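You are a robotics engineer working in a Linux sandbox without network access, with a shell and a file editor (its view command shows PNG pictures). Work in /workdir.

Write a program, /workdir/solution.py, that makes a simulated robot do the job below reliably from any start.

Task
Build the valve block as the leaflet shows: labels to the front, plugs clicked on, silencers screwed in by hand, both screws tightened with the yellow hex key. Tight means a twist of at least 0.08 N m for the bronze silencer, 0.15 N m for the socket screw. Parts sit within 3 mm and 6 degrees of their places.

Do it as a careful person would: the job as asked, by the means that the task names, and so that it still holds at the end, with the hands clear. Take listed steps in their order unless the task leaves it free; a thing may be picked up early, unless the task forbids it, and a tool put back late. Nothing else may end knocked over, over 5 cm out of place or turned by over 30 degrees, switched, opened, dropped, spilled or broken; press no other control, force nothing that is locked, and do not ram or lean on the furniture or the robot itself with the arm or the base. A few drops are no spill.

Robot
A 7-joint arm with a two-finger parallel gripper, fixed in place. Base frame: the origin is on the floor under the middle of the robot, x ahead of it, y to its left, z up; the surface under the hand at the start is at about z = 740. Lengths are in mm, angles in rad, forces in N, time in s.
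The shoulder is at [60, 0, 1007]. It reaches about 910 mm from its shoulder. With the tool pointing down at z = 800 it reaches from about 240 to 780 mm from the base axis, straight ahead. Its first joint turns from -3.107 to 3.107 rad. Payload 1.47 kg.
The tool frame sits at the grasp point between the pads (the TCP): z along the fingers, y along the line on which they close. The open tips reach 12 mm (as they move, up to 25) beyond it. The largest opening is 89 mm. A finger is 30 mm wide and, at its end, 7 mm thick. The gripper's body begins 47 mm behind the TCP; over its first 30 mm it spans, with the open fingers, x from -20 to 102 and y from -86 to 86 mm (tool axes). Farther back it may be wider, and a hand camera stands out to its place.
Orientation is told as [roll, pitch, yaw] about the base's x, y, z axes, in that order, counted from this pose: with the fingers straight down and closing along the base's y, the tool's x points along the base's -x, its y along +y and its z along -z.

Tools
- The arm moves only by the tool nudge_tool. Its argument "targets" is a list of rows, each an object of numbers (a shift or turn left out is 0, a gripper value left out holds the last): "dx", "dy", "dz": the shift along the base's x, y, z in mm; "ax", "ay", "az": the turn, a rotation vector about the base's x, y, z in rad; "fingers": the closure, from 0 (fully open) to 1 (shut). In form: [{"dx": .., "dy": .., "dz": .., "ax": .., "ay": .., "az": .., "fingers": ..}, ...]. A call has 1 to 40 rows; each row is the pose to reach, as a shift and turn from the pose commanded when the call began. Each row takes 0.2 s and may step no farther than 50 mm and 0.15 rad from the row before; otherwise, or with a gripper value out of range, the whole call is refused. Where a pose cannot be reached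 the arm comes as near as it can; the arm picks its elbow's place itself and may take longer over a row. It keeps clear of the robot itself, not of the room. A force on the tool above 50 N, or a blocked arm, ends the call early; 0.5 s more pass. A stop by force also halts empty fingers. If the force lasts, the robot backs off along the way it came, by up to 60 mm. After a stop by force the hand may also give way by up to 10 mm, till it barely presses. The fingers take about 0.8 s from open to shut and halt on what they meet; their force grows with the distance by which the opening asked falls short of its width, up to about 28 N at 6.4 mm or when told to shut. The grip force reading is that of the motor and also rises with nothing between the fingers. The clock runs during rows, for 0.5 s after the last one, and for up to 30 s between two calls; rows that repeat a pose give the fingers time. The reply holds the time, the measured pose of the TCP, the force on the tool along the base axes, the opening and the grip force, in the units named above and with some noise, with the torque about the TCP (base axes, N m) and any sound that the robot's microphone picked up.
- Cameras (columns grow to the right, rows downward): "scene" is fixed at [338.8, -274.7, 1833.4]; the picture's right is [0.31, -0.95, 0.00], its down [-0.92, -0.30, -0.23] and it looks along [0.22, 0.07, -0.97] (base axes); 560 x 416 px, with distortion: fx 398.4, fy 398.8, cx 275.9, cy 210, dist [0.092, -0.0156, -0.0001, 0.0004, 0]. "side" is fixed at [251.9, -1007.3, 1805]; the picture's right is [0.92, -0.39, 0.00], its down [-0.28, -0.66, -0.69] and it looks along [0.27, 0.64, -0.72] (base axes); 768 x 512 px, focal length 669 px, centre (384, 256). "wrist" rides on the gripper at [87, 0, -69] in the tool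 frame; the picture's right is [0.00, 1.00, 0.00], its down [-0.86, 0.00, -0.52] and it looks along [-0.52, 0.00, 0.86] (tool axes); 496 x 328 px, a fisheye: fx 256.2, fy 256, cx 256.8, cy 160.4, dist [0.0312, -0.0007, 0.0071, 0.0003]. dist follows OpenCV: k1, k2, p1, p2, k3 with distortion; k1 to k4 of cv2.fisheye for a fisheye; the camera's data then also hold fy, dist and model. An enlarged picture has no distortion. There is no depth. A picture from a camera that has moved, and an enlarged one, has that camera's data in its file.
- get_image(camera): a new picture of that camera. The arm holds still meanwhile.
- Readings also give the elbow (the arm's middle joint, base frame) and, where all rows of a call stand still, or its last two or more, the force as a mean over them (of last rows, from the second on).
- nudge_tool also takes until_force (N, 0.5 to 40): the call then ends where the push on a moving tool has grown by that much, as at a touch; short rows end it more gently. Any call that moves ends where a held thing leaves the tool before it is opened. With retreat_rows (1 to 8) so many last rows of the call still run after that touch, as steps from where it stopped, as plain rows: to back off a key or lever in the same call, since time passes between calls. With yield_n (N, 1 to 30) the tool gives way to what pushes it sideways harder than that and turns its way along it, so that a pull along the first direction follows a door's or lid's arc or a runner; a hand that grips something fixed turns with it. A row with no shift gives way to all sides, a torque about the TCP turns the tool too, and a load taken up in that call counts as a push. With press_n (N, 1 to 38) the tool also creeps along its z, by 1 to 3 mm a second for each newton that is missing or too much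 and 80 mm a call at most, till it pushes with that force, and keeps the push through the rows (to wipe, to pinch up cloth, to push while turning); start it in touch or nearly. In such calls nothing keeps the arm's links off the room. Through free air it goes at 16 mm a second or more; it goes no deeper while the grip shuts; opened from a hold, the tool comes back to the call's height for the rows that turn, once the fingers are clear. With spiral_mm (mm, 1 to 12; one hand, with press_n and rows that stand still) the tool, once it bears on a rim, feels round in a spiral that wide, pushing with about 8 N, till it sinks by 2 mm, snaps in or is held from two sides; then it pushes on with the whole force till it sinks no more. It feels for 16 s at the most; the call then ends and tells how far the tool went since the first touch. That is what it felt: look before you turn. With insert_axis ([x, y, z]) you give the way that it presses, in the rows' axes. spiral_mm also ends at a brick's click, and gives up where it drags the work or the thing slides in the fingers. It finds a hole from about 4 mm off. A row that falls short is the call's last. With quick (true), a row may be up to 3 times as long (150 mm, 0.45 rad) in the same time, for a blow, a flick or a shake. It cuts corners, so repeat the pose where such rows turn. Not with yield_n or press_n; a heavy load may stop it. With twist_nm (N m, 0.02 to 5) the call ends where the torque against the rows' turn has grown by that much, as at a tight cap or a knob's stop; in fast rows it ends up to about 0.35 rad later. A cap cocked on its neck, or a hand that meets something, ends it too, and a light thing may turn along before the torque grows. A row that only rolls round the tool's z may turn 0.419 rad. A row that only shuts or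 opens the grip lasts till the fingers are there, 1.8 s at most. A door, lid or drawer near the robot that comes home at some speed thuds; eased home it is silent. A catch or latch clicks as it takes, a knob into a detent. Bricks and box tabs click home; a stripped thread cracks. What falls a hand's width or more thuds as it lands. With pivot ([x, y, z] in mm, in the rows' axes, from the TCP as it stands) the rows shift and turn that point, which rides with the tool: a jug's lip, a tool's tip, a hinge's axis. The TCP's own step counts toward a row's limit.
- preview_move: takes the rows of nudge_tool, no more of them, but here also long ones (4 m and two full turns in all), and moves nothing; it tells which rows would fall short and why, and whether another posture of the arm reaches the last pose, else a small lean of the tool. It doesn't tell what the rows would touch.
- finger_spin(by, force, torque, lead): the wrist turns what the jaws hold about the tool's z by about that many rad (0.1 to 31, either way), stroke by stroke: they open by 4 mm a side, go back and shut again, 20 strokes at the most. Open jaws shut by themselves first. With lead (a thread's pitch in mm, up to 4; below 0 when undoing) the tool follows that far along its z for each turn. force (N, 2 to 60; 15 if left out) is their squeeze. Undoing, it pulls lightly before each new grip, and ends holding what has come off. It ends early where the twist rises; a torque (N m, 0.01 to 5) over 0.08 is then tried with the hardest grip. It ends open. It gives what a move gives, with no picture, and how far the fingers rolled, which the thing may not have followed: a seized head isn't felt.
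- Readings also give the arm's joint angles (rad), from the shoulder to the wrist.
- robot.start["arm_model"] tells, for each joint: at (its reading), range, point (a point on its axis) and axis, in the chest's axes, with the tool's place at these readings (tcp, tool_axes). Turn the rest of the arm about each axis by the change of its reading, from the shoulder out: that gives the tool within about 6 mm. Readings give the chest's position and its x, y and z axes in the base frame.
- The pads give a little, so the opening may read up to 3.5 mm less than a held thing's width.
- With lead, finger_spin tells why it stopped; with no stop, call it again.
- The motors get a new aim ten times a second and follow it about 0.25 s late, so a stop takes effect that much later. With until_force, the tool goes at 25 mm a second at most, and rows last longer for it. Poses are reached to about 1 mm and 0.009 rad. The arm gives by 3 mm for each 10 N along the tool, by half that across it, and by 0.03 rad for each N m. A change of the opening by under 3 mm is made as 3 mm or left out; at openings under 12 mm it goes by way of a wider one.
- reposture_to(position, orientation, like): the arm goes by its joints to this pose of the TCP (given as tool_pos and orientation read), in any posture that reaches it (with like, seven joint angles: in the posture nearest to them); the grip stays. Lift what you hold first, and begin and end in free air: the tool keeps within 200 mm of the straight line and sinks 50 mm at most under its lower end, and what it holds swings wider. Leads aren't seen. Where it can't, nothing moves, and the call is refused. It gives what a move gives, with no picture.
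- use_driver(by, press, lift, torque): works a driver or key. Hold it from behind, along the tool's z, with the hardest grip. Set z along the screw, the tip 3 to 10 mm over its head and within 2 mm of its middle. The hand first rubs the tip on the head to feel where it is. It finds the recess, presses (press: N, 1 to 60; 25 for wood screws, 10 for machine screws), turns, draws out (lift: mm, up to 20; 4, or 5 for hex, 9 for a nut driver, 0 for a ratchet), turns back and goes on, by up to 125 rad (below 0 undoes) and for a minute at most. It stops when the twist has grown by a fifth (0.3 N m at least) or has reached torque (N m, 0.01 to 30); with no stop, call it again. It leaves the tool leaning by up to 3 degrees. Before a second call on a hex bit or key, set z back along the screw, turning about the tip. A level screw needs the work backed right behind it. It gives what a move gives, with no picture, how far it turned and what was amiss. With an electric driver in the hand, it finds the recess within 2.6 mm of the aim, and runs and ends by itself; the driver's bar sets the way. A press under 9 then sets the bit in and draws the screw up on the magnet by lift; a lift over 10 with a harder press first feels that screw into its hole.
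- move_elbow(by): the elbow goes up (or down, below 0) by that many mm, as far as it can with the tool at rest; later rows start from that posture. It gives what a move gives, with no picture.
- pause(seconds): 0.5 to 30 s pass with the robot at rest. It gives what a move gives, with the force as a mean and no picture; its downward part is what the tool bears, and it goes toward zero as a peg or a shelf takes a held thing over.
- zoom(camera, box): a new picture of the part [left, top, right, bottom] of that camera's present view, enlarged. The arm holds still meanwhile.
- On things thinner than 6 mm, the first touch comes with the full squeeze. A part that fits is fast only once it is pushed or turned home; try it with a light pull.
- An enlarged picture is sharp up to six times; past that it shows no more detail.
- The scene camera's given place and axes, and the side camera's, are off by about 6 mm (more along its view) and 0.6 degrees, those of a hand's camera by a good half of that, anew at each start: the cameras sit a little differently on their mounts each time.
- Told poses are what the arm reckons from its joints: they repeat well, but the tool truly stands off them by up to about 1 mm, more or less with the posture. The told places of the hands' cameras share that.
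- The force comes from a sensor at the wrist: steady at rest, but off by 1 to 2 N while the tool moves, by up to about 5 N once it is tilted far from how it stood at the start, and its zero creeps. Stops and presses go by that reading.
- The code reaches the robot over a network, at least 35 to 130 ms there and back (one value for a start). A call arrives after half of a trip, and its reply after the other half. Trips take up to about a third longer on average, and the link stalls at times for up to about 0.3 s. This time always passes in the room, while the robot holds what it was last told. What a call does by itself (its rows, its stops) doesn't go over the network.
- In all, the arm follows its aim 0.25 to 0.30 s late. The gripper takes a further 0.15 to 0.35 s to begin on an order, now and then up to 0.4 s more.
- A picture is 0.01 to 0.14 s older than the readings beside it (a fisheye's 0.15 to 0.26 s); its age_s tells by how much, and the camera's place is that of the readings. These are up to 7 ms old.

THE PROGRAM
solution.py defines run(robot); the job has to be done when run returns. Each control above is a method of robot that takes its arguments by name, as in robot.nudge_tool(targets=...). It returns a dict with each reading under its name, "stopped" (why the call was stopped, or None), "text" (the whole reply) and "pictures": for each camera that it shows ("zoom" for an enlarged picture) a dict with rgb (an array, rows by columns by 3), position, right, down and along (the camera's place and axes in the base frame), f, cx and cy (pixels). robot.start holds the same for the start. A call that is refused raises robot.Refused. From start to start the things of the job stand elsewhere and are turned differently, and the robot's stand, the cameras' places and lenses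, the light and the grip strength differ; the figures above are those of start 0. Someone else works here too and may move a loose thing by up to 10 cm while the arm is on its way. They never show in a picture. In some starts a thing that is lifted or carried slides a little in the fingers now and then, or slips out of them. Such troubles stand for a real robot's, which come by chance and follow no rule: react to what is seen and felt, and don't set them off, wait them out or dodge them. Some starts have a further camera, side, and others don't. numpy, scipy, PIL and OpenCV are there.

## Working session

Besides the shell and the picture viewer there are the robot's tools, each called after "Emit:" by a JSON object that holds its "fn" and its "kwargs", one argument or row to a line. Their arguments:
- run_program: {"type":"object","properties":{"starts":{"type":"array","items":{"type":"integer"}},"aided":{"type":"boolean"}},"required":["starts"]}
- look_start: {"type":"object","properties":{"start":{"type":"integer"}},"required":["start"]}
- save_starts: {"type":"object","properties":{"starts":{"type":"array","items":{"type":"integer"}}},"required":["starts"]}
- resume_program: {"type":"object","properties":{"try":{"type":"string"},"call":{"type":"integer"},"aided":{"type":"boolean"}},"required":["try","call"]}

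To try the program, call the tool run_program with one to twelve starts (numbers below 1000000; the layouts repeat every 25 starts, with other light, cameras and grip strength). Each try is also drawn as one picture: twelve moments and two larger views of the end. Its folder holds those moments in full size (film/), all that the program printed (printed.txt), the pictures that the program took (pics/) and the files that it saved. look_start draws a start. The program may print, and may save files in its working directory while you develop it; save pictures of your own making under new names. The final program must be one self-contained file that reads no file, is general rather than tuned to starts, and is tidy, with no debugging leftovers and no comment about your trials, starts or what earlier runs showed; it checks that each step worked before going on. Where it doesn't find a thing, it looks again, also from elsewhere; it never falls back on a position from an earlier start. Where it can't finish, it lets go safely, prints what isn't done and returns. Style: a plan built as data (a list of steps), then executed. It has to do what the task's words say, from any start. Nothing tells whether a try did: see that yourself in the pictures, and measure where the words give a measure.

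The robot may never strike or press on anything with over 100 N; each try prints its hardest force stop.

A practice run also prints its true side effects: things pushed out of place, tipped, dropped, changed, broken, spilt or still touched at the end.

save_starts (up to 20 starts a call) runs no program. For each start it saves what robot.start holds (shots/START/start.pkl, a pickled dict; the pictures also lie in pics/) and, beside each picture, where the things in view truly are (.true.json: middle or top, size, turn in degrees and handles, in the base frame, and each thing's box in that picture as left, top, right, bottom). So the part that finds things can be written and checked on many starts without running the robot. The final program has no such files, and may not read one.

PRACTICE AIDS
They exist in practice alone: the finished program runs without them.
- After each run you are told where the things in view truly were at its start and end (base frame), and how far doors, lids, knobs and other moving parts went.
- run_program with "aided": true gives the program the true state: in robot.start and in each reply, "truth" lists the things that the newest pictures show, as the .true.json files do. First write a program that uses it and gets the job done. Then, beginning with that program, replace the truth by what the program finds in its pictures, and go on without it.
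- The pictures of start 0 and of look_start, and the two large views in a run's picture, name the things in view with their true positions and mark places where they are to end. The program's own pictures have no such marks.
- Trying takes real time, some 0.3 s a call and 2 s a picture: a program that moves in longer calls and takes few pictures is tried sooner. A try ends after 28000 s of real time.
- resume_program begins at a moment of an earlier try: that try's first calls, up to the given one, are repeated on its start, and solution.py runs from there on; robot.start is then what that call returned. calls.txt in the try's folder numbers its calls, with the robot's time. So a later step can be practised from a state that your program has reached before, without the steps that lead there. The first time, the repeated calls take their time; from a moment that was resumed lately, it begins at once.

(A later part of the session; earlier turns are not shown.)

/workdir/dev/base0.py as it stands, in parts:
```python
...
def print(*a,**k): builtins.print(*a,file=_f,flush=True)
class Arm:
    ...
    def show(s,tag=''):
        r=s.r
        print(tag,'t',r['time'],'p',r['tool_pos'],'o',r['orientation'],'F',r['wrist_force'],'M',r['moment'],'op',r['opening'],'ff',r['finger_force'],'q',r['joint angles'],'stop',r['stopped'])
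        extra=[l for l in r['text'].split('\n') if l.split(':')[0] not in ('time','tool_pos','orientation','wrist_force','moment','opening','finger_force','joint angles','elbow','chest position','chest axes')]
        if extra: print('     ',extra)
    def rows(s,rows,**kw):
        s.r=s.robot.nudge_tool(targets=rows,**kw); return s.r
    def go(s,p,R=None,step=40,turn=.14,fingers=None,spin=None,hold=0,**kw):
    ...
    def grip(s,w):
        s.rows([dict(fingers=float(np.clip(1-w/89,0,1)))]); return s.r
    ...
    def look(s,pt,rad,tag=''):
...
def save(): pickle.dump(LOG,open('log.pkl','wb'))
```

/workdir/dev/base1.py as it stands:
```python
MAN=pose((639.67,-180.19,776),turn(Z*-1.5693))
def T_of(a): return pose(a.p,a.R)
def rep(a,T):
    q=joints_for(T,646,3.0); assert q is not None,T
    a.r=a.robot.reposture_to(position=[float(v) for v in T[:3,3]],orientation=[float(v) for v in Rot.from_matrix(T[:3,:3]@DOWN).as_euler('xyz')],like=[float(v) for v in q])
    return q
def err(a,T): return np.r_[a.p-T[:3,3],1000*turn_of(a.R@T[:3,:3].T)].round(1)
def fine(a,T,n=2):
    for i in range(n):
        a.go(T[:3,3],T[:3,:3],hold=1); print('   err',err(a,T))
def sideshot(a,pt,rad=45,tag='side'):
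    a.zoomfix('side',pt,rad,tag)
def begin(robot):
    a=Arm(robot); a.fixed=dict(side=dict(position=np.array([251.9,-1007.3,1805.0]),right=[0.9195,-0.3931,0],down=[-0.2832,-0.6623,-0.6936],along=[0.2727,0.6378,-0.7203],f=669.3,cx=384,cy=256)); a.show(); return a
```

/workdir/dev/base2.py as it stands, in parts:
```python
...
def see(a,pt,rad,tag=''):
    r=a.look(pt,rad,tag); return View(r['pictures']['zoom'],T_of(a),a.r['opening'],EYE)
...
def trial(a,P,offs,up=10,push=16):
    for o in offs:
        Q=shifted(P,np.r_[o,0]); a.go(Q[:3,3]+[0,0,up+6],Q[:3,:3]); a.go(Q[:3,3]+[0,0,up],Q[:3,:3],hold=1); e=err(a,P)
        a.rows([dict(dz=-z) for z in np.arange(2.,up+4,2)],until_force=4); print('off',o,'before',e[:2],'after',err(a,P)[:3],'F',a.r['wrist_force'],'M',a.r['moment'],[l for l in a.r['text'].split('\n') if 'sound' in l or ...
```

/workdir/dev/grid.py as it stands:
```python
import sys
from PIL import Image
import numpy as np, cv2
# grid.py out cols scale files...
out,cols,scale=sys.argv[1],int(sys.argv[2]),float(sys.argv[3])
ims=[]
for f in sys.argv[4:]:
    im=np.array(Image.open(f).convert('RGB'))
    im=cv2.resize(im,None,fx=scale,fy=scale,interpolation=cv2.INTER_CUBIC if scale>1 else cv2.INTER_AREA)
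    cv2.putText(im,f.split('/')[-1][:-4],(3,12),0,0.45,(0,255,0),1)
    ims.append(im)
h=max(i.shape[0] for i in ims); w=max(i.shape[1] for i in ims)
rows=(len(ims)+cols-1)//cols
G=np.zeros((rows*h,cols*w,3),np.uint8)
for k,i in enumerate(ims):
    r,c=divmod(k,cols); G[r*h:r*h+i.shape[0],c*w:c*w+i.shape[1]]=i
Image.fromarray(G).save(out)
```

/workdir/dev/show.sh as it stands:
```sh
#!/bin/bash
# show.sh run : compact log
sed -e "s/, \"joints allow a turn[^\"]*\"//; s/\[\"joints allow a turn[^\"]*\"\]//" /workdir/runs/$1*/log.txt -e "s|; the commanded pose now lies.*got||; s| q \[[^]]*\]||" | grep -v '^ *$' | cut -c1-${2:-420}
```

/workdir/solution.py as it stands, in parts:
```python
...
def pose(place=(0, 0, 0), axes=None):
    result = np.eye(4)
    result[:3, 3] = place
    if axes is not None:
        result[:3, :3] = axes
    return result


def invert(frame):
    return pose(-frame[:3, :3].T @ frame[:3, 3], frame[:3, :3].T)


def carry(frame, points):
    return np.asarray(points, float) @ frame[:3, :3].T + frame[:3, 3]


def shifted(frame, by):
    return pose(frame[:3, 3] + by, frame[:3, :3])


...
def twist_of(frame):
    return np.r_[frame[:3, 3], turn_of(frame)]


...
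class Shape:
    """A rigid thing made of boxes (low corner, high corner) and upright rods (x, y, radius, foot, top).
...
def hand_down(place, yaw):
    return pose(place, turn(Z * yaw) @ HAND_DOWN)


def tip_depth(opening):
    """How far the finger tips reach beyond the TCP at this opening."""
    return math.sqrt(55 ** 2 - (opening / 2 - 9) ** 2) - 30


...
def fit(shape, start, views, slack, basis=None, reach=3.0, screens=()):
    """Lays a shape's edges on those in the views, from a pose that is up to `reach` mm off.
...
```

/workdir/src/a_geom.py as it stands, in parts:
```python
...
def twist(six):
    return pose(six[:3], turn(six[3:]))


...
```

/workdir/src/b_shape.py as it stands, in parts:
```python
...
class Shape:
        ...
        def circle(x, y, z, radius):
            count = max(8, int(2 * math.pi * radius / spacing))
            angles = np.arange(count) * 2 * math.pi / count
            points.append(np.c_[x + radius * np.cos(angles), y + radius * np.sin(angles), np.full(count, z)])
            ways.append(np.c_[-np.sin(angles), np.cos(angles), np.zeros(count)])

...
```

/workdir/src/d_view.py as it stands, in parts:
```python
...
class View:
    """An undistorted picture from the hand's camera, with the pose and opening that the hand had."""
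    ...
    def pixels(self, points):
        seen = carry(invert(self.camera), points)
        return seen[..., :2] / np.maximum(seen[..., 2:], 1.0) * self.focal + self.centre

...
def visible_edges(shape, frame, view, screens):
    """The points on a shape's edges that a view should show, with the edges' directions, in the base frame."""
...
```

```bash
cd /workdir && dev/show.sh 012 | sed -e 's/"joints allow a turn[^"]*",\? \?//'; ls runs/012_start0/pics | grep png
```

```text
 t 0.0 p [455.1, 84.0, 1031.2] o [0.0, 0.0, 0.0] F [0.0, 0.0, 0.0] M [0.0, 0.0, 0.0] op 88.8 ff 0.0 stop None
fit [656.98  72.82 739.86] 0.9645307
gripped t 9.6 p [657.0, 73.2, 772.5] o [-0.002, 0.002, -1.319] F [0.3, 0.1, 0.3] M [-0.02, 0.05, 0.0] op 52.0 ff 28.1 stop None
      ['mean force: [0.07, 0.11, 0.3]']
in hand [-0.935 -0.079 -0.22  -0.001  0.007 -0.002] 0.9338428
spiral t 21.0 p [640.2, -130.8, 808.3] o [0.0, -0.011, -1.566] F [-0.4, -0.5, 1.0] M [-0.02, -0.07, -0.01] op 52.0 ff 27.2 stop stopped in row 2: it sank and bears again, or is held from two sides; the commanded pose is now the measured one
      ['mean force: [-0.73, -0.14, 6.02]', 'the tool went since the first touch: [-2.5, 0.2, -8.0]', 'stopped in row 2: it sank and bears again, or is held from two sides; the commanded pose is now the measured one']
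off (2, 0) before [2.  0.2] after [ 0.4  0.1 -0.1 -6.1 -2.3  3.6] dt 5.199999999999999
rest t 22.0 p [640.2, -130.8, 808.3] o [0.0, -0.011, -1.564] F [-0.6, -0.3, 0.5] M [0.0, -0.03, 0.0] op 52.0 ff 27.9 stop None
      ['mean force: [-0.47, -0.37, 0.79]']
[ 0.4  0.1 -0.1 -6.1 -2.3  5.6]
spiral t 29.6 p [639.1, -131.0, 808.3] o [0.0, -0.004, -1.569] F [-0.8, 0.4, 1.5] M [-0.01, -0.05, 0.01] op 52.0 ff 27.7 stop stopped in row 2: it sank and bears again, or is held from two sides; the commanded pose is now the measured one
      ['mean force: [-0.36, 0.08, 5.77]', 'the tool went since the first touch: [-1.8, -2.7, -7.9]', 'stopped in row 2: it sank and bears again, or is held from two sides; the commanded pose is now the measured one']
off (0, 2) before [0.3 2.8] after [-0.7 -0.1 -0.1  0.9 -2.3  0.6] dt 4.900000000000002
rest t 30.7 p [639.2, -131.0, 808.3] o [0.0, -0.004, -1.569] F [-0.4, 0.0, 0.5] M [-0.01, 0.0, 0.0] op 52.0 ff 27.6 stop None
      ['mean force: [-0.36, 0.06, 0.56]']
[-0.6 -0.1 -0.1  0.9 -2.3  0.6]
spiral t 50.7 p [640.2, -131.2, 807.8] o [-0.005, -0.002, -1.553] F [0.5, -3.0, 5.7] M [-0.17, 0.06, -0.09] op 52.0 ff 27.6 stop None
      ['mean force: [0.11, 0.19, 6.75]', 'the tool went since the first touch: [0.9, 0.8, -0.4]']
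off (-1.5, -1.5) before [-1.6 -1.6] after [ 0.4 -0.3 -0.6  2.9  2.8 16.6] dt 18.0
rest t 51.9 p [640.2, -131.3, 807.8] o [-0.005, -0.002, -1.553] F [0.3, -3.0, 5.8] M [-0.16, 0.05, -0.08] op 52.0 ff 27.7 stop None
      ['mean force: [0.35, -3.07, 5.89]']
[ 0.4 -0.4 -0.6  2.9  2.8 16.6]
spiral t 69.6 p [640.5, -131.0, 807.3] o [-0.012, -0.004, -1.574] F [-0.9, 0.2, 0.4] M [-0.01, -0.01, 0.02] op 52.0 ff 28.0 stop stopped in row 2: it sank and bears again, or is held from two sides; the commanded pose is now the measured one
      ['mean force: [-0.79, 0.79, 7.04]', 'the tool went since the first touch: [0.3, 0.1, -0.4]', 'stopped in row 2: it sank and bears again, or is held from two sides; the commanded pose is now the measured one']
off (0, 0) before [ 0.5 -0. ] after [ 0.7 -0.1 -1.1  0.9  9.7 -4.4] dt 15.799999999999997
rest t 70.6 p [640.5, -131.1, 807.3] o [-0.012, -0.004, -1.574] F [-1.0, 0.5, 0.1] M [0.0, -0.03, 0.02] op 52.0 ff 27.5 stop None
      ['mean force: [-1.07, 0.37, 0.39]']
[ 0.7 -0.2 -1.1  0.9  9.7 -4.4]
fit [643.98  10.54 740.  ] 0.2044081
moved
fit [575.01  -0.65 740.1 ] 0.9952756
gripped t 87.7 p [575.5, -0.7, 770.8] o [-0.001, 0.0, -1.616] F [-0.2, 0.2, 0.1] M [-0.03, -0.03, 0.01] op 20.0 ff 28.0 stop None
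      ['mean force: [-0.13, 0.08, 0.13]']
in hand [-0.774  0.482 -0.136  0.     0.002 -0.001] 0.98139083
spiral t 107.3 p [652.9, -133.0, 841.8] o [-0.004, 0.0, 1.564] F [0.2, 0.1, 1.8] M [0.0, -0.03, 0.01] op 20.0 ff 27.8 stop stopped in row 2: it sank and bears again, or is held from two sides; the commanded pose is now the measured one
      ['mean force: [-1.7, 0.75, 7.69]', 'the tool went since the first touch: [-3.5, -0.2, -6.0]', 'stopped in row 2: it sank and bears again, or is held from two sides; the commanded pose is now the measured one']
off (2, 0) before [1.4 0.3] after [ -0.7  -0.1   1.2  -2.8  -3.6 -10. ] dt 10.700000000000003
rest t 108.3 p [652.9, -133.0, 841.8] o [-0.004, 0.0, 1.564] F [-0.4, 0.0, 0.9] M [0.01, -0.01, 0.01] op 20.0 ff 28.0 stop None
      ['mean force: [-0.29, 0.06, 1.19]']
[ -0.7  -0.1   1.2  -2.8  -3.6 -10. ]
spiral t 113.3 p [653.0, -131.5, 841.8] o [0.0, -0.001, 1.573] F [0.1, -0.5, 1.9] M [-0.02, 0.03, 0.0] op 20.0 ff 28.1 stop stopped in row 2: it sank and bears again, or is held from two sides; the commanded pose is now the measured one
      ['mean force: [-1.19, -0.19, 5.74]', 'the tool went since the first touch: [-2.0, 0.1, -5.7]', 'stopped in row 2: it sank and bears again, or is held from two sides; the commanded pose is now the measured one']
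off (0, 2) before [0.5 1.6] after [-0.6  1.4  1.2 -1.8  0.4 -1. ] dt 3.200000000000003
rest t 114.4 p [653.3, -131.4, 841.8] o [-0.002, -0.001, 1.573] F [-0.4, -0.4, 0.8] M [0.01, -0.01, 0.01] op 20.0 ff 27.9 stop None
      ['mean force: [-0.35, -0.35, 1.2]']
[-0.3  1.5  1.2 -1.8 -1.6 -1. ]
spiral t 133.8 p [654.3, -133.6, 846.9] o [-0.002, -0.005, 1.579] F [-3.2, -1.1, 8.3] M [0.0, 0.02, 0.01] op 20.0 ff 28.5 stop None
      ['mean force: [-0.65, -0.38, 7.98]', 'the tool went since the first touch: [1.4, 0.9, -0.6]']
off (-1.5, -1.5) before [-2.1 -1.2] after [ 0.7 -0.7  6.3  2.2 -1.6  5. ] dt 17.400000000000006
rest t 134.8 p [654.3, -133.5, 846.9] o [-0.002, -0.005, 1.579] F [-2.9, -0.9, 8.5] M [-0.02, 0.07, 0.01] op 20.0 ff 27.6 stop None
      ['mean force: [-2.98, -0.88, 8.47]']
[ 0.7 -0.6  6.3  2.2 -1.6  5. ]
spiral t 141.2 p [653.0, -133.0, 841.1] o [-0.002, 0.003, 1.572] F [-0.3, 0.0, 2.4] M [0.0, 0.03, 0.0] op 20.0 ff 27.9 stop stopped in row 2: it sank and bears again, or is held from two sides; the commanded pose is now the measured one
      ['mean force: [-1.95, 0.89, 6.58]', 'the tool went since the first touch: [-2.2, 0.0, -5.4]', 'stopped in row 2: it sank and bears again, or is held from two sides; the commanded pose is now the measured one']
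off (0, 0) before [0.7 0.2] after [-0.6 -0.1  0.5 -5.8 -1.6 -2. ] dt 4.599999999999994
rest t 142.2 p [653.4, -133.1, 841.2] o [-0.003, 0.004, 1.572] F [-0.2, 0.2, 1.3] M [-0.04, 0.0, 0.0] op 20.0 ff 27.7 stop None
      ['mean force: [-0.31, 0.2, 1.57]']
[-0.2 -0.2  0.6 -6.8 -2.6 -2. ]
spiral t 150.4 p [653.5, -131.6, 839.8] o [0.0, 0.007, 1.579] F [-1.1, 0.0, 2.3] M [-0.06, 0.02, -0.01] op 20.0 ff 28.0 stop stopped in row 2: it sank and bears again, or is held from two sides; the commanded pose is now the measured one
      ['mean force: [-1.82, 0.0, 8.59]', 'the tool went since the first touch: [-3.1, 1.4, -7.1]', 'heard: snap', 'stopped in row 2: it sank and bears again, or is held from two sides; the commanded pose is now the measured one']
off (1.5, 0) before [2.  0.2] after [-0.1  1.3 -0.8 -9.8  0.3  5. ] dt 6.400000000000006
rest t 151.4 p [654.2, -131.6, 840.0] o [-0.002, 0.007, 1.579] F [-0.5, 0.1, 1.0] M [-0.04, 0.02, 0.0] op 20.0 ff 27.9 stop None
      ['mean force: [-0.7, 0.03, 1.41]']
[ 0.6  1.3 -0.6 -9.8 -1.7  5. ]
fit [ 389.9  -218.15  740.43] 1.0
gripped t 162.0 p [423.7, -190.2, 768.3] o [0.0, 0.0, 0.679] F [-0.2, 0.4, 0.2] M [0.02, -0.12, 0.01] op 26.0 ff 28.0 stop None
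      ['mean force: [-0.31, 0.21, 0.55]']
in hand [-0.213  0.118  0.124 -0.     0.004  0.001] 0.9830508
off (2, 0) before [ 1.3 -0.2] after [ 2.1 -0.4  4.4] F [-0.1, -0.1, -0.1] M [-0.08, 0.0, -0.01] []
off (-2, 0) before [-1.5  0.6] after [-1.3  0.1  1.6] F [0.0, -0.3, -1.5] M [-0.06, -0.01, 0.01] []
off (0, 2) before [0.5 2. ] after [0.5 1.9 5. ] F [-0.2, -0.2, -1.5] M [-0.09, -0.03, 0.0] []
off (0, -2) before [ 0.6 -2.4] after [ 1.1 -2.6  4.8] F [0.2, 0.0, -0.2] M [-0.13, -0.01, 0.0] []
off (1, 0) before [ 1.6 -0.1] after [ 2.1 -0.7  4.9] F [-0.4, 0.4, 0.5] M [-0.17, -0.01, 0.0] []
off (-1, 0) before [-0.5 -0.3] after [-0.6 -0.6 -0.5] F [0.1, -0.5, 1.0] M [-0.2, -0.04, 0.03] []
off (0, 1) before [0.2 1.1] after [0.9 0.6 4.7] F [0.0, -0.2, -0.9] M [-0.1, 0.01, 0.0] []
off (0, -1) before [ 0.2 -0.9] after [ 0.4 -1.3  4.4] F [-0.6, 0.5, 0.6] M [-0.16, -0.02, 0.0] []
off (0, 0) before [0.8 0.4] after [ 1.3 -0.2  4.5] F [-0.5, -0.1, 0.7] M [-0.15, -0.03, 0.0] []
000_scene.png
000_side.png
000_wrist.png
003_zoom.png
005_zoom.png
008_zoom.png
011_zoom.png
039_zoom.png
041_zoom.png
044_zoom.png
046_zoom.png
048_zoom.png
051_zoom.png
054_zoom.png
082_zoom.png
087_zoom.png
089_zoom.png
092_zoom.png
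095_zoom.png
097_zoom.png
129_zoom.png
130_zoom.png
```

```bash
cd /workdir && tail -5 runs/012_start0/calls.txt | cut -c1-200; python dev/grid.py view/a.png 3 1 runs/012_start0/pics/{082,087,092,095,097,129,130}_zoom.png
```

```text
108 200.1 s nudge_tool
109 200.2 s zoom
110 200.2 s zoom
111 201.5 s nudge_tool
112 202.5 s nudge_tool
```

View /workdir/view/a.png

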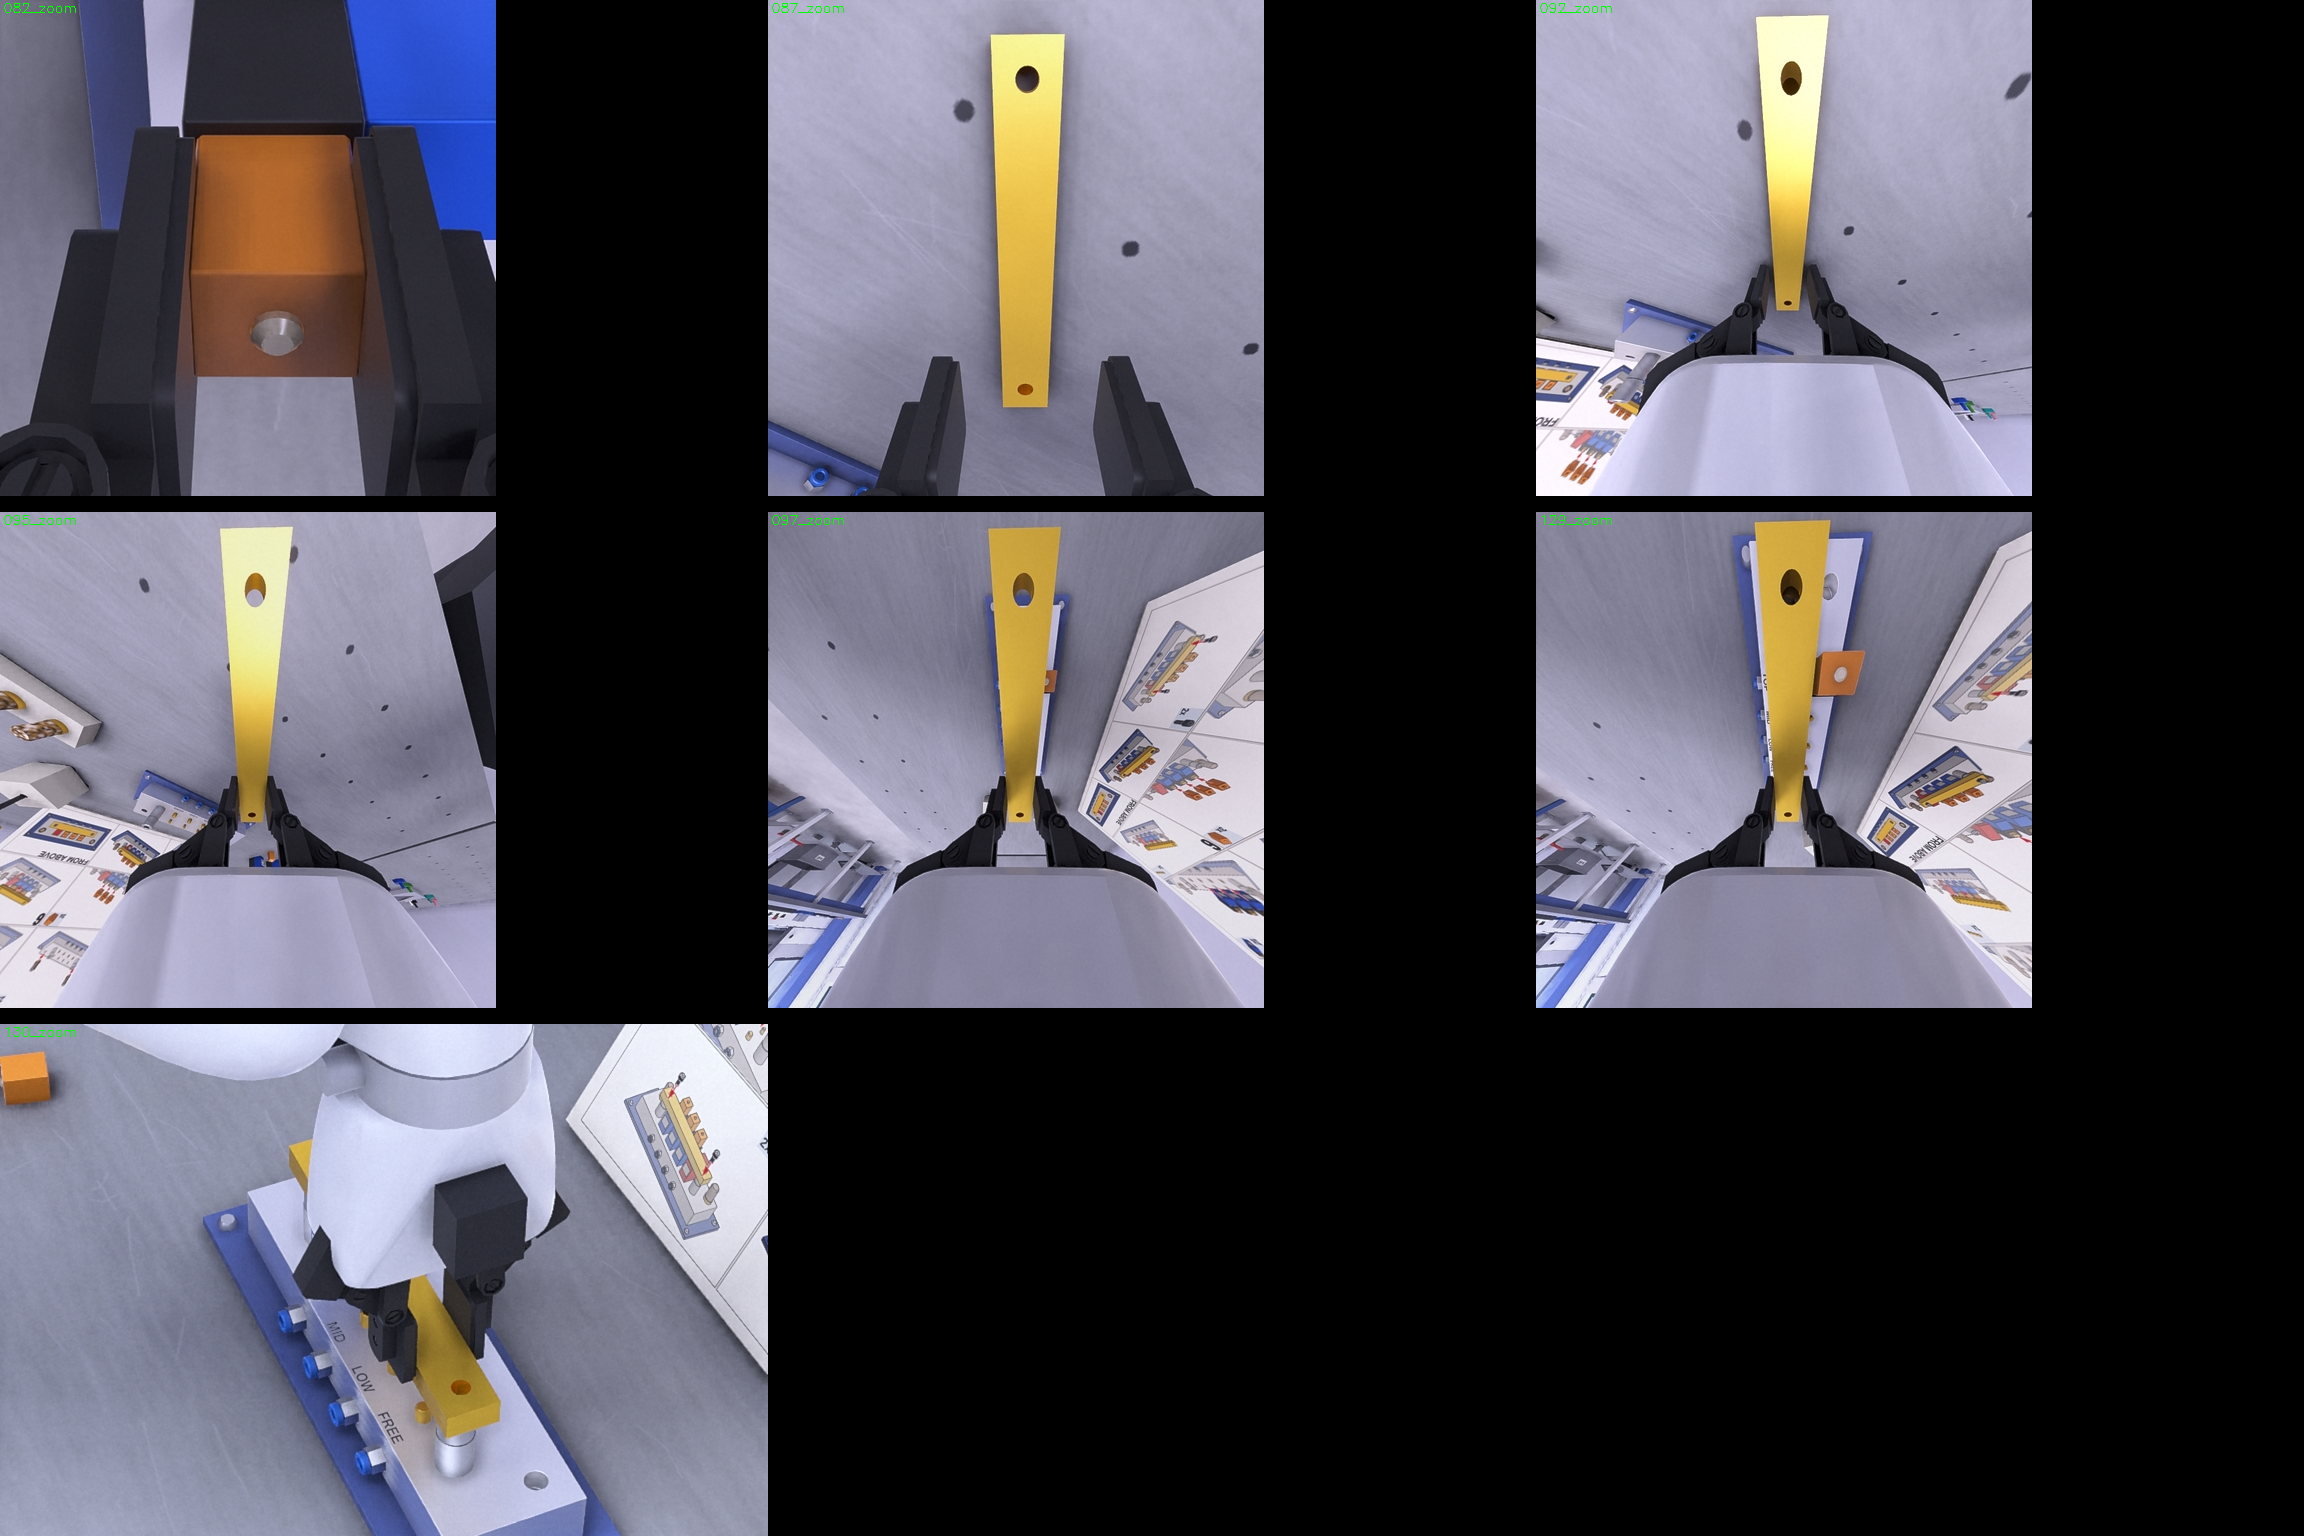

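```bash
cd /workdir
cat > dev/e8.py <<'E'
SCREW=Shape([],[(0,0,6.4,0.1,7.8),(0,0,3.9,-17,0)])
HEAD=Shape([],[(0,0,6.4,0.1,7.8)])
def run(robot):
    a=begin(robot); np.set_printoptions(suppress=True)
    rng=np.random.default_rng(0)
    T0=hand_down((640,-140,880),-1.57); rep(a,T0); print(err(a,T0))
    cmd=np.zeros(4)
    def tgt(c): return hand_down(T0[:3,3]+c[:3],-1.57+c[3])
    def row(c): d=c-cmd; return dict(dx=float(d[0]),dy=float(d[1]),dz=float(d[2]),az=float(d[3]))
    for mode in range(3):
        E=[]
        for i in range(10):
            c=np.r_[rng.normal(0,1,2),0,rng.normal(0,.005)]
            up=c+[0,0,(4,8,4)[mode],0]
            if mode<2: a.rows([row(up),row(up),row(c),row(c)]); cmd=c
            else:
                a.rows([row(up),row(up)]); cmd=up
                a.rows([row(c+[0,0,2,0]),row(c)],until_force=4); cmd=c
            E.append(err(a,tgt(c))); print(mode,c.round(3),E[-1])
        print('mean',np.mean(E,0).round(2),'std',np.std(E,0).round(2))
    rep(a,hand_down((538,-505,880),-1.76)); a.grip(27)
    V=pose((538,-505,766)); G=hand_down((538,-505,767+tip_depth(13)),-1.76)
    a.go(G[:3,3]+[0,0,35],G[:3,:3],hold=1)
    v=see(a,V[:3,3],14); V,s=fit(HEAD,V,[v],[2,2,.3,.002,.002,.001]); print('fit',V[:3,3].round(2),s)
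    G[:2,3]=V[:2,3]
    a.go(G[:3,3],G[:3,:3],step=5,until_force=4,hold=1); a.show('down')
    a.grip(0); a.show('gripped'); H=invert(T_of(a))@V
    a.go(a.p+[0,0,25],step=5); a.go(a.p+[0,0,80],hold=1)
    v=see(a,carry(T_of(a)@H,SCREW.middle),18,'held'); W,s=fit(SCREW,T_of(a)@H,[v],[2,.5,1,.003,.02,.003],basis=T_of(a)@pose((0,0,20)))
    print('in hand',twist_of(invert(T_of(a))@W@invert(H)).round(3),s); H=invert(T_of(a))@W; print(H.round(3))
    tip=carry(H,(0,0,-17))
    P=hand_down((0,0,0),-1.57); P[:3,3]=carry(MAN,(78,-12,48))-P[:3,:3]@tip
    rep(a,shifted(P,(0,0,50)))
    a.look(carry(MAN,(78,-12,48)),30,'hole')
    trial(a,shifted(P,(0,0,-12)),[(2,0),(-2,0),(0,2),(0,-2),(1,0),(-1,0),(0,1),(0,-1),(0,0)],up=16)
    a.look(carry(MAN,(78,-12,54)),20,'in')
    for i in range(8):
        a.r=robot.finger_spin(by=3.4,force=15,torque=0.04,lead=1.25); a.show('spin')
        a.look(carry(MAN,(78,-12,54)),20,'in')
        if 'rose' in a.r['text']: break
    a.go(a.p+[0,0,40]); a.look(carry(MAN,(78,-12,54)),14,'in'); a.show()
    save()
E
cat src/[abcd]_*.py dev/base0.py dev/base1.py dev/base2.py dev/e8.py > solution.py
```

```text
(no output)
```

Emit:
{"fn": "resume_program", "kwargs": {
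  "try": "012_start0",
  "call": 112,
  "aided": true
}}

```text
start 0: the program ran to its end; ended at 329 s after 98 calls; force stops 0; side effects: none; picture: runs/013_start0/film.png
truly, at the start (base frame, mm): air valve middle [752.0, 191.0, 760.0], turned -117.0 degrees; air valve middle [770.0, 118.0, 760.0], turned -109.0 degrees; air valve middle [658.0, 73.0, 760.0], turned -76.0 degrees; blanking block middle [676.0, 314.0, 757.0], turned 173.0 degrees; clamp bar middle [390.0, -218.0, 747.0], turned 39.0 degrees; indicator plug middle [536.0, 89.0, 749.0], turned 167.0 degrees; indicator plug middle [698.0, 125.0, 753.0], turned -64.0 degrees; indicator plug middle [645.0, 10.0, 753.0], turned -99.0 degrees; bronze silencer middle [554.0, -422.0, 778.0], turned -101.0 degrees; socket screw middle [538.0, -505.0, 761.0], turned -101.0 degrees; bronze silencer middle [546.0, -463.0, 778.0], turned -101.0 degrees; socket screw middle [531.0, -546.0, 761.0], turned -101.0 degrees
truly, at the end (base frame, mm): air valve middle [752.0, 191.0, 760.0], turned -117.0 degrees; air valve middle [770.0, 118.0, 760.0], turned -109.0 degrees; air valve middle [641.0, -131.0, 796.0], turned -89.0 degrees; blanking block middle [676.0, 314.0, 757.0], turned 173.0 degrees; clamp bar middle [628.0, -179.0, 817.0], turned -90.0 degrees; indicator plug middle [536.0, 89.0, 749.0], turned 167.0 degrees; indicator plug middle [698.0, 125.0, 753.0], turned -64.0 degrees; indicator plug middle [655.0, -131.0, 823.0], turned 91.0 degrees; bronze silencer middle [554.0, -422.0, 778.0], turned -101.0 degrees; socket screw middle [628.0, -258.0, 826.0], turned -110.0 degrees; bronze silencer middle [546.0, -463.0, 778.0], turned -101.0 degrees; socket screw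 middle [531.0, -546.0, 761.0], turned -101.0 degrees; t-handle hex key middle [711.0, -446.0, 801.0], turned -59.0 degrees; key holder middle [711.0, -446.0, 766.0], turned -59.0 degrees; leaflet middle [899.0, -251.0, 873.0], turned -87.0 degrees; parts holder middle [542.0, -484.0, 753.0], turned -101.0 degrees
```

```bash
cd /workdir && sed -i 's/| grep -v/| sed -e '"'"'s\/"joints allow a turn[^"]*",\\? \\?\/\/'"'"' | grep -v/' dev/show.sh; dev/show.sh 013; ls runs/013_start0/pics | grep png
```

```text
 t 202.5 p [628.2, -223.1, 911.8] o [-0.002, -0.009, -1.573] F [-0.1, -0.1, 0.1] M [0.0, -0.02, 0.01] op 33.6 ff 0.0 stop None
[-0.4 -2.1 -0.3 -0.   4.  -1. ]
0 [ 0.126 -0.132  0.     0.003] [ 0.4 -0.2  0.8 -2.   4.  -2.2]
0 [ 0.105 -0.536  0.     0.002] [-0.   0.1  0.9 -2.   4.  -0.8]
0 [ 1.304  0.947  0.    -0.004] [-0.2  0.3  0.5 -2.   4.   4.5]
0 [-1.265 -0.623  0.     0.   ] [-0.  -0.2 -0.1 -0.   4.   0.8]
0 [-2.325 -0.219  0.    -0.006] [-0.4  0.1  0.3  0.   4.  -1.8]
0 [-0.732 -0.544  0.    -0.002] [-0.1 -0.3  0.2 -2.   4.   2.6]
0 [ 0.412  1.043  0.    -0.001] [ 0.4  0.3  0.3 -2.   4.   1.6]
0 [ 1.366 -0.665  0.     0.002] [-0.4 -0.   0.1 -0.   4.  -0.8]
0 [ 0.903  0.094  0.    -0.004] [-0.1  0.2  0.2  0.   4.   4.7]
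0 [-0.922 -0.458  0.     0.001] [-0.2  0.3  0.1 -0.   4.  -0.1]
mean [-0.06  0.06  0.33 -1.    4.    0.85] std [0.27 0.22 0.3  1.   0.   2.33]
1 [-1.01  -0.209  0.    -0.001] [ 0.   0.   0.3 -2.   4.   1.8]
1 [0.541 0.215 0.    0.002] [ 0.2  0.1 -0.3 -2.   4.  -0.8]
1 [-0.654 -0.13   0.     0.004] [-0.1  0.   0.  -0.   4.  -2.9]
1 [ 1.493 -1.259  0.     0.008] [-0.1  0.1  0.4 -0.   4.   2.4]
1 [1.346 0.781 0.    0.001] [ 0.3  0.5  0.3 -0.   4.  -0.3]
1 [-0.314  1.458  0.     0.01 ] [ 0.5  0.   0.1 -2.   3.   0.2]
1 [1.802 1.315 0.    0.002] [-0.2 -0.   0.  -0.   3.  -0.8]
1 [-1.208 -0.004  0.     0.003] [-0.2  0.2 -0.1 -0.   3.  -2.3]
1 [-1.288  0.395  0.     0.002] [-0.1 -0.1 -0.2 -0.   3.  -1.1]
1 [ 0.696 -1.184  0.    -0.003] [-0.1 -0.   0.1  0.   3.   4.3]
mean [ 0.02  0.08  0.06 -0.6   3.5   0.05] std [0.22 0.16 0.22 0.92 0.5  2.09]
2 [-0.436 -1.17   0.     0.009] [ 0.2 -0.   0.5 -0.   4.   1.3]
2 [-0.496  0.329  0.    -0.001] [-0.2 -0.2  0.  -0.   4.   2.3]
2 [1.583 1.32  0.    0.003] [ 0.2  0.3 -0.1 -0.   4.  -2.2]
2 [-2.204  0.052  0.     0.003] [-0.5  0.4 -0.1 -0.   4.  -2.4]
2 [ 1.004 -0.618  0.     0.009] [-0.  -0.1 -0.2 -0.   3.  -0.1]
2 [-1.32  -0.662  0.     0.005] [ 0.1  0.5  0.  -0.   3.   4.3]
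2 [0.049 2.002 0.    0.001] [ 0.1  0.2  0.2 -0.   3.   0.1]
2 [-0.633 -0.378  0.    -0.005] [-0.4  0.2  0.   0.   3.   6.5]
2 [-1.278  0.63   0.     0.003] [-0.3  0.1  0.  -0.   3.  -1.9]
2 [ 1.295 -0.755  0.     0.008] [ 0.4  0.5 -0.2 -0.   3.   1.6]
mean [-0.04  0.19  0.01  0.    3.4   0.95] std [0.28 0.23 0.2  0.   0.49 2.75]
fit [ 537.73 -504.51  766.38] 0.92502123
down t 261.1 p [538.1, -504.5, 792.1] o [0.0, -0.002, -1.758] F [-0.3, -0.2, 0.4] M [0.03, -0.05, 0.0] op 26.8 ff 0.1 stop None
gripped t 262.4 p [538.1, -504.5, 792.0] o [0.0, 0.0, -1.758] F [-0.5, -0.1, 0.3] M [0.02, -0.08, 0.0] op 13.2 ff 28.4 stop None
      ['mean force: [-0.42, -0.18, 0.32]']
in hand [-1.656  0.465  1.314  0.    -0.013 -0.   ] 0.75221735
[[ 0.186  0.982  0.013 -2.06 ]
 [ 0.983 -0.186  0.     0.106]
 [ 0.003  0.013 -1.    26.933]
 [ 0.     0.     0.     1.   ]]
off (2, 0) before [2.1 0.1] after [ 0.2 -1.1  0.9] F [-3.0, -0.1, 1.1] M [0.02, -0.04, 0.0] []
off (-2, 0) before [-1.8  0.4] after [-2.1 -0.5  6.3] F [-0.6, -0.1, 1.3] M [0.03, -0.05, 0.01] []
off (0, 2) before [0.3 1.8] after [0.3 2.1 6.3] F [-0.8, 0.2, 0.9] M [0.0, -0.06, 0.0] []
off (0, -2) before [ 0.3 -3.4] after [ 0.2 -3.1  6.4] F [-0.8, -0.1, 1.0] M [0.03, -0.05, 0.01] []
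off (1, 0) before [ 1.7 -0.8] after [ 1.7 -0.5  6.7] F [-0.5, 0.1, 1.2] M [0.0, -0.03, 0.01] []
off (-1, 0) before [-1.1 -0.1] after [-1.1  0.1  6.6] F [-0.7, 0.2, 0.9] M [0.0, -0.03, 0.0] []
off (0, 1) before [-0.2  1.3] after [0.2 1.3 6.4] F [-0.6, 0.2, 1.1] M [0.0, -0.02, 0.0] []
off (0, -1) before [ 0.6 -0.2] after [ 0.3 -0.1  6.4] F [-0.6, -0.1, 1.0] M [0.03, -0.04, 0.0] []
off (0, 0) before [ 0.1 -0.3] after [ 0.1 -0.6  6.6] F [-0.5, 0.1, 1.0] M [-0.01, -0.05, 0.0] []
spin t 312.3 p [628.2, -256.0, 862.5] o [0.003, -0.007, 1.309] F [-0.1, -0.2, 0.6] M [0.02, -0.02, 0.01] op 12.8 ff 0.0 stop None
      ['mean force: [-0.36, -0.04, 0.63]', 'fingers rolled: 3.403', 'strokes: 2']
spin t 314.4 p [628.2, -256.0, 862.5] o [0.003, -0.007, 1.309] F [-0.4, 0.0, 0.6] M [0.0, -0.06, 0.01] op 0.0 ff 22.5 stop the grip shut on nothing
      ['mean force: [-0.47, -0.05, 0.68]', 'fingers rolled: 0.0', 'strokes: 0', 'stopped: the grip shut on nothing']
spin t 316.6 p [628.2, -256.0, 862.5] o [0.003, -0.007, 1.309] F [-0.5, 0.0, 0.5] M [0.0, -0.08, 0.01] op 0.0 ff 23.0 stop the jaws are shut, and hold nothing
      ['mean force: [-0.41, -0.04, 0.58]', 'fingers rolled: 0.0', 'strokes: 0', 'stopped: the jaws are shut, and hold nothing']
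spin t 318.8 p [628.2, -256.0, 862.5] o [0.003, -0.007, 1.309] F [-0.4, 0.1, 0.6] M [-0.01, -0.06, 0.01] op 0.0 ff 22.8 stop the jaws are shut, and hold nothing
      ['mean force: [-0.42, -0.02, 0.57]', 'fingers rolled: 0.0', 'strokes: 0', 'stopped: the jaws are shut, and hold nothing']
spin t 321.0 p [628.2, -256.0, 862.5] o [0.003, -0.007, 1.309] F [-0.6, 0.0, 0.5] M [0.0, -0.1, 0.01] op 0.0 ff 22.2 stop the jaws are shut, and hold nothing
      ['mean force: [-0.41, -0.02, 0.55]', 'fingers rolled: 0.0', 'strokes: 0', 'stopped: the jaws are shut, and hold nothing']
spin t 323.2 p [628.2, -256.0, 862.5] o [0.003, -0.007, 1.309] F [-0.3, -0.1, 0.6] M [0.01, -0.05, 0.01] op 0.0 ff 22.4 stop the jaws are shut, and hold nothing
      ['mean force: [-0.39, -0.01, 0.57]', 'fingers rolled: 0.0', 'strokes: 0', 'stopped: the jaws are shut, and hold nothing']
spin t 325.3 p [628.2, -256.0, 862.5] o [0.003, -0.007, 1.309] F [-0.5, 0.1, 0.5] M [-0.02, -0.07, 0.01] op 0.0 ff 22.5 stop the jaws are shut, and hold nothing
      ['mean force: [-0.41, 0.0, 0.54]', 'fingers rolled: 0.0', 'strokes: 0', 'stopped: the jaws are shut, and hold nothing']
spin t 327.5 p [628.2, -256.0, 862.5] o [0.003, -0.007, 1.309] F [-0.4, -0.1, 0.5] M [0.01, -0.07, 0.01] op 0.0 ff 22.4 stop the jaws are shut, and hold nothing
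      ['mean force: [-0.4, -0.01, 0.53]', 'fingers rolled: 0.0', 'strokes: 0', 'stopped: the jaws are shut, and hold nothing']
 t 329.2 p [628.2, -256.3, 901.2] o [0.003, -0.007, 1.309] F [0.0, 0.0, 0.4] M [0.0, 0.0, 0.01] op 0.0 ff 23.2 stop None
182_zoom.png
188_zoom.png
190_zoom.png
220_zoom.png
223_zoom.png
225_zoom.png
227_zoom.png
229_zoom.png
231_zoom.png
233_zoom.png
235_zoom.png
237_zoom.png
240_zoom.png
```

```bash
cd /workdir && python dev/grid.py view/a.png 3 1 runs/013_start0/pics/{182,188,190,220,223,240}_zoom.png; grep -n . runs/013_start0/calls.txt | sed -n '150,200p' | tr '\n' ';'
```

```text
150:150 250.2 s nudge_tool;151:151 251.2 s nudge_tool;152:152 252.2 s nudge_tool;153:153 253.2 s nudge_tool;154:154 255.5 s reposture_to;155:155 257.5 s nudge_tool;156:156 258.7 s nudge_tool;157:157 258.8 s zoom;158:158 261.1 s nudge_tool;159:159 262.4 s nudge_tool;160:160 264.0 s nudge_tool;161:161 265.2 s nudge_tool;162:162 265.3 s zoom;163:163 266.8 s reposture_to;164:164 266.9 s zoom;165:165 267.9 s nudge_tool;166:166 268.9 s nudge_tool;167:167 271.5 s nudge_tool;168:168 272.4 s nudge_tool;169:169 273.4 s nudge_tool;170:170 275.5 s nudge_tool;171:171 276.4 s nudge_tool;172:172 277.4 s nudge_tool;173:173 279.5 s nudge_tool;174:174 280.3 s nudge_tool;175:175 281.3 s nudge_tool;176:176 283.6 s nudge_tool;177:177 284.5 s nudge_tool;178:178 285.5 s nudge_tool;179:179 287.6 s nudge_tool;180:180 288.4 s nudge_tool;181:181 289.4 s nudge_tool;182:182 291.5 s nudge_tool;183:183 292.5 s nudge_tool;184:184 293.5 s nudge_tool;185:185 295.6 s nudge_tool;186:186 296.5 s nudge_tool;187:187 297.6 s nudge_tool;188:188 299.6 s nudge_tool;189:189 300.6 s nudge_tool;190:190 301.6 s nudge_tool;191:191 303.6 s nudge_tool;192:192 303.7 s zoom;193:193 312.3 s finger_spin;194:194 312.4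 s zoom;195:195 314.4 s finger_spin;196:196 314.5 s zoom;197:197 316.6 s finger_spin;198:198 316.7 s zoom;199:199 318.8 s finger_spin;200:200 318.9 s zoom;
```

View /workdir/view/a.png

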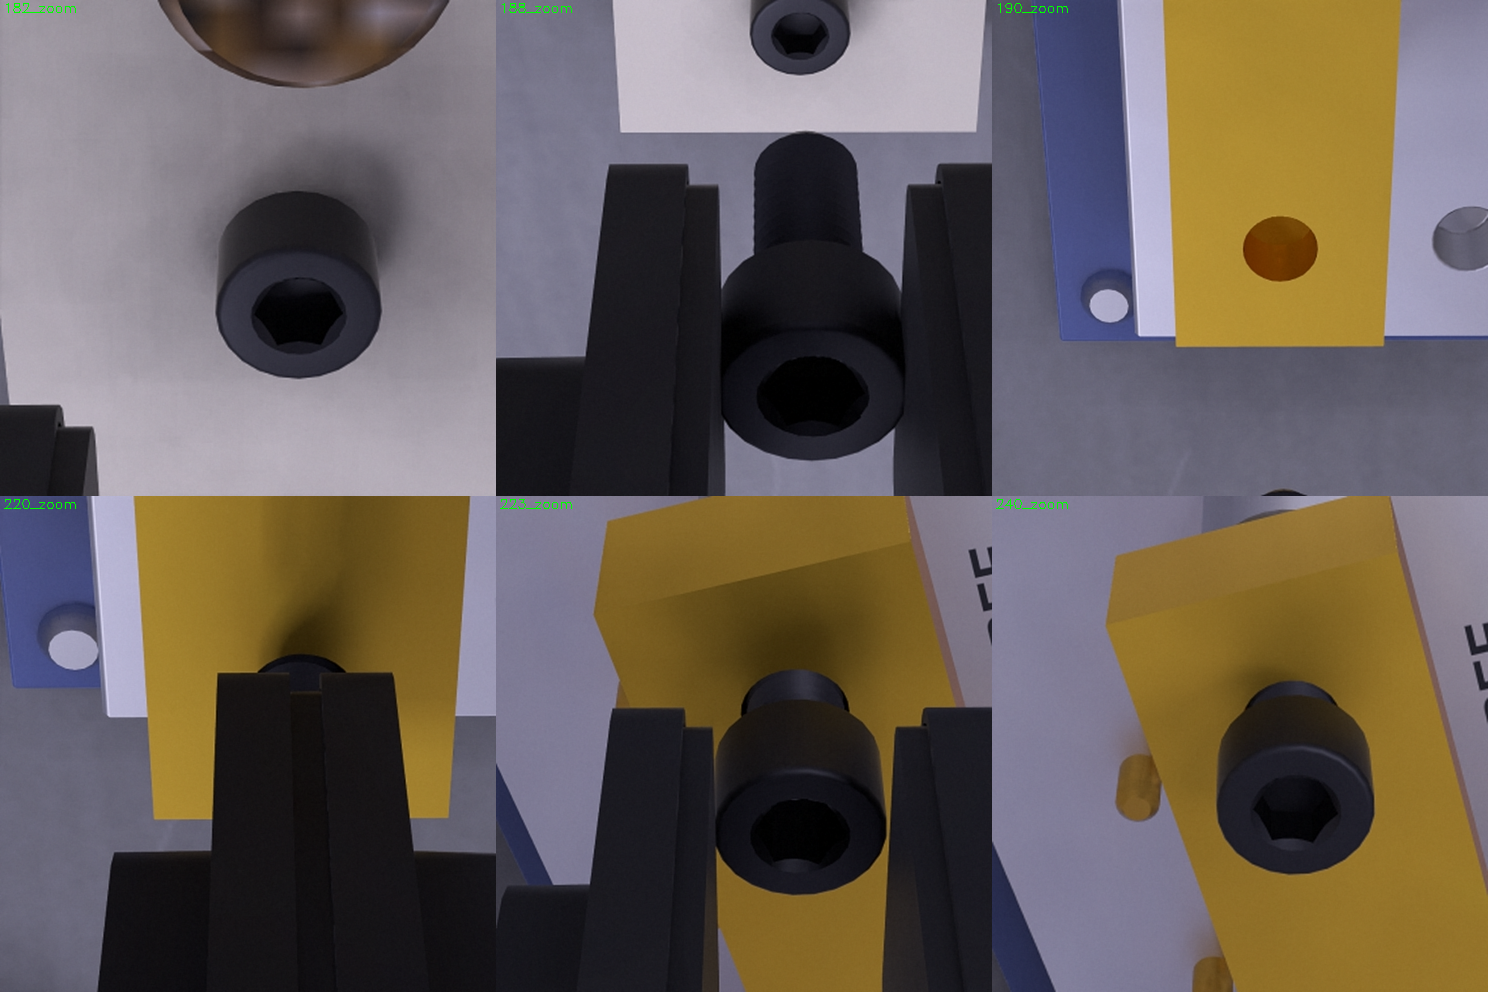

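```bash
cd /workdir && cat > dev/lib.py <<'E'
import pickle,sys,glob
exec(''.join(open(f).read() for f in sorted(glob.glob('/workdir/src/[abcd]_*.py'))))
np.set_printoptions(suppress=True,linewidth=160)
class Eye0: pass
EYE=Eye0(); EYE.mount=twist(np.array([86.1404,-3.2006,-65.0843,-0.4224,-0.4336,1.5315])); EYE.cast=np.array([.95,.94,1.09],np.float32)
def load(n): return pickle.load(open(glob.glob('/workdir/runs/%03d_*/log.pkl'%n)[0],'rb'))
def V_(l): return View(l['pic'],pose(l['p'],l['R']),l['opening'],EYE)
def overlay(v,items,k=2,gain=1):
    im=cv2.resize(np.clip(v.rgb*float(gain),0,255).astype(np.uint8),None,fx=k,fy=k,interpolation=cv2.INTER_CUBIC)
    for (shape,frame),c in zip(items,itertools.cycle([(0,255,0),(255,0,0),(0,255,255)])):
        p,_=visible_edges(shape,frame,v,())
        for u in v.pixels(p): cv2.circle(im,tuple(int(t) for t in np.round((u+.5)*k-.5)),1,c,-1)
    return im
def out(ims,name='/workdir/view/a.png',cols=None):
    cols=cols or len(ims); ims=list(ims)+[np.zeros_like(ims[0])]*(-len(ims)%cols)
    cv2.imwrite(name,np.vstack([np.hstack(ims[i:i+cols]) for i in range(0,len(ims),cols)])[...,::-1])
E
cat > dev/q9.py <<'E'
exec(open('/workdir/dev/lib.py').read())
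L=load(13)
SCREW=Shape([],[(0,0,6.4,0.1,7.8),(0,0,3.9,-17,0)])
v=V_(L[1]); H=pose((-2.06,.106,26.93),np.array([[.186,.982,.013],[.983,-.186,0],[.003,.013,-1]]))
H0=pose((-.4,-.3,25.6),np.diag([-1.,1,-1]))
v0=V_(L[0])
out([overlay(v,[(SCREW,v.tool@H),(SCREW,v.tool@H0)],gain=2),overlay(v0,[(SCREW,pose((537.73,-504.51,766.38)))],gain=1.5)])
E
python dev/q9.py
```

```text
(no output)
```

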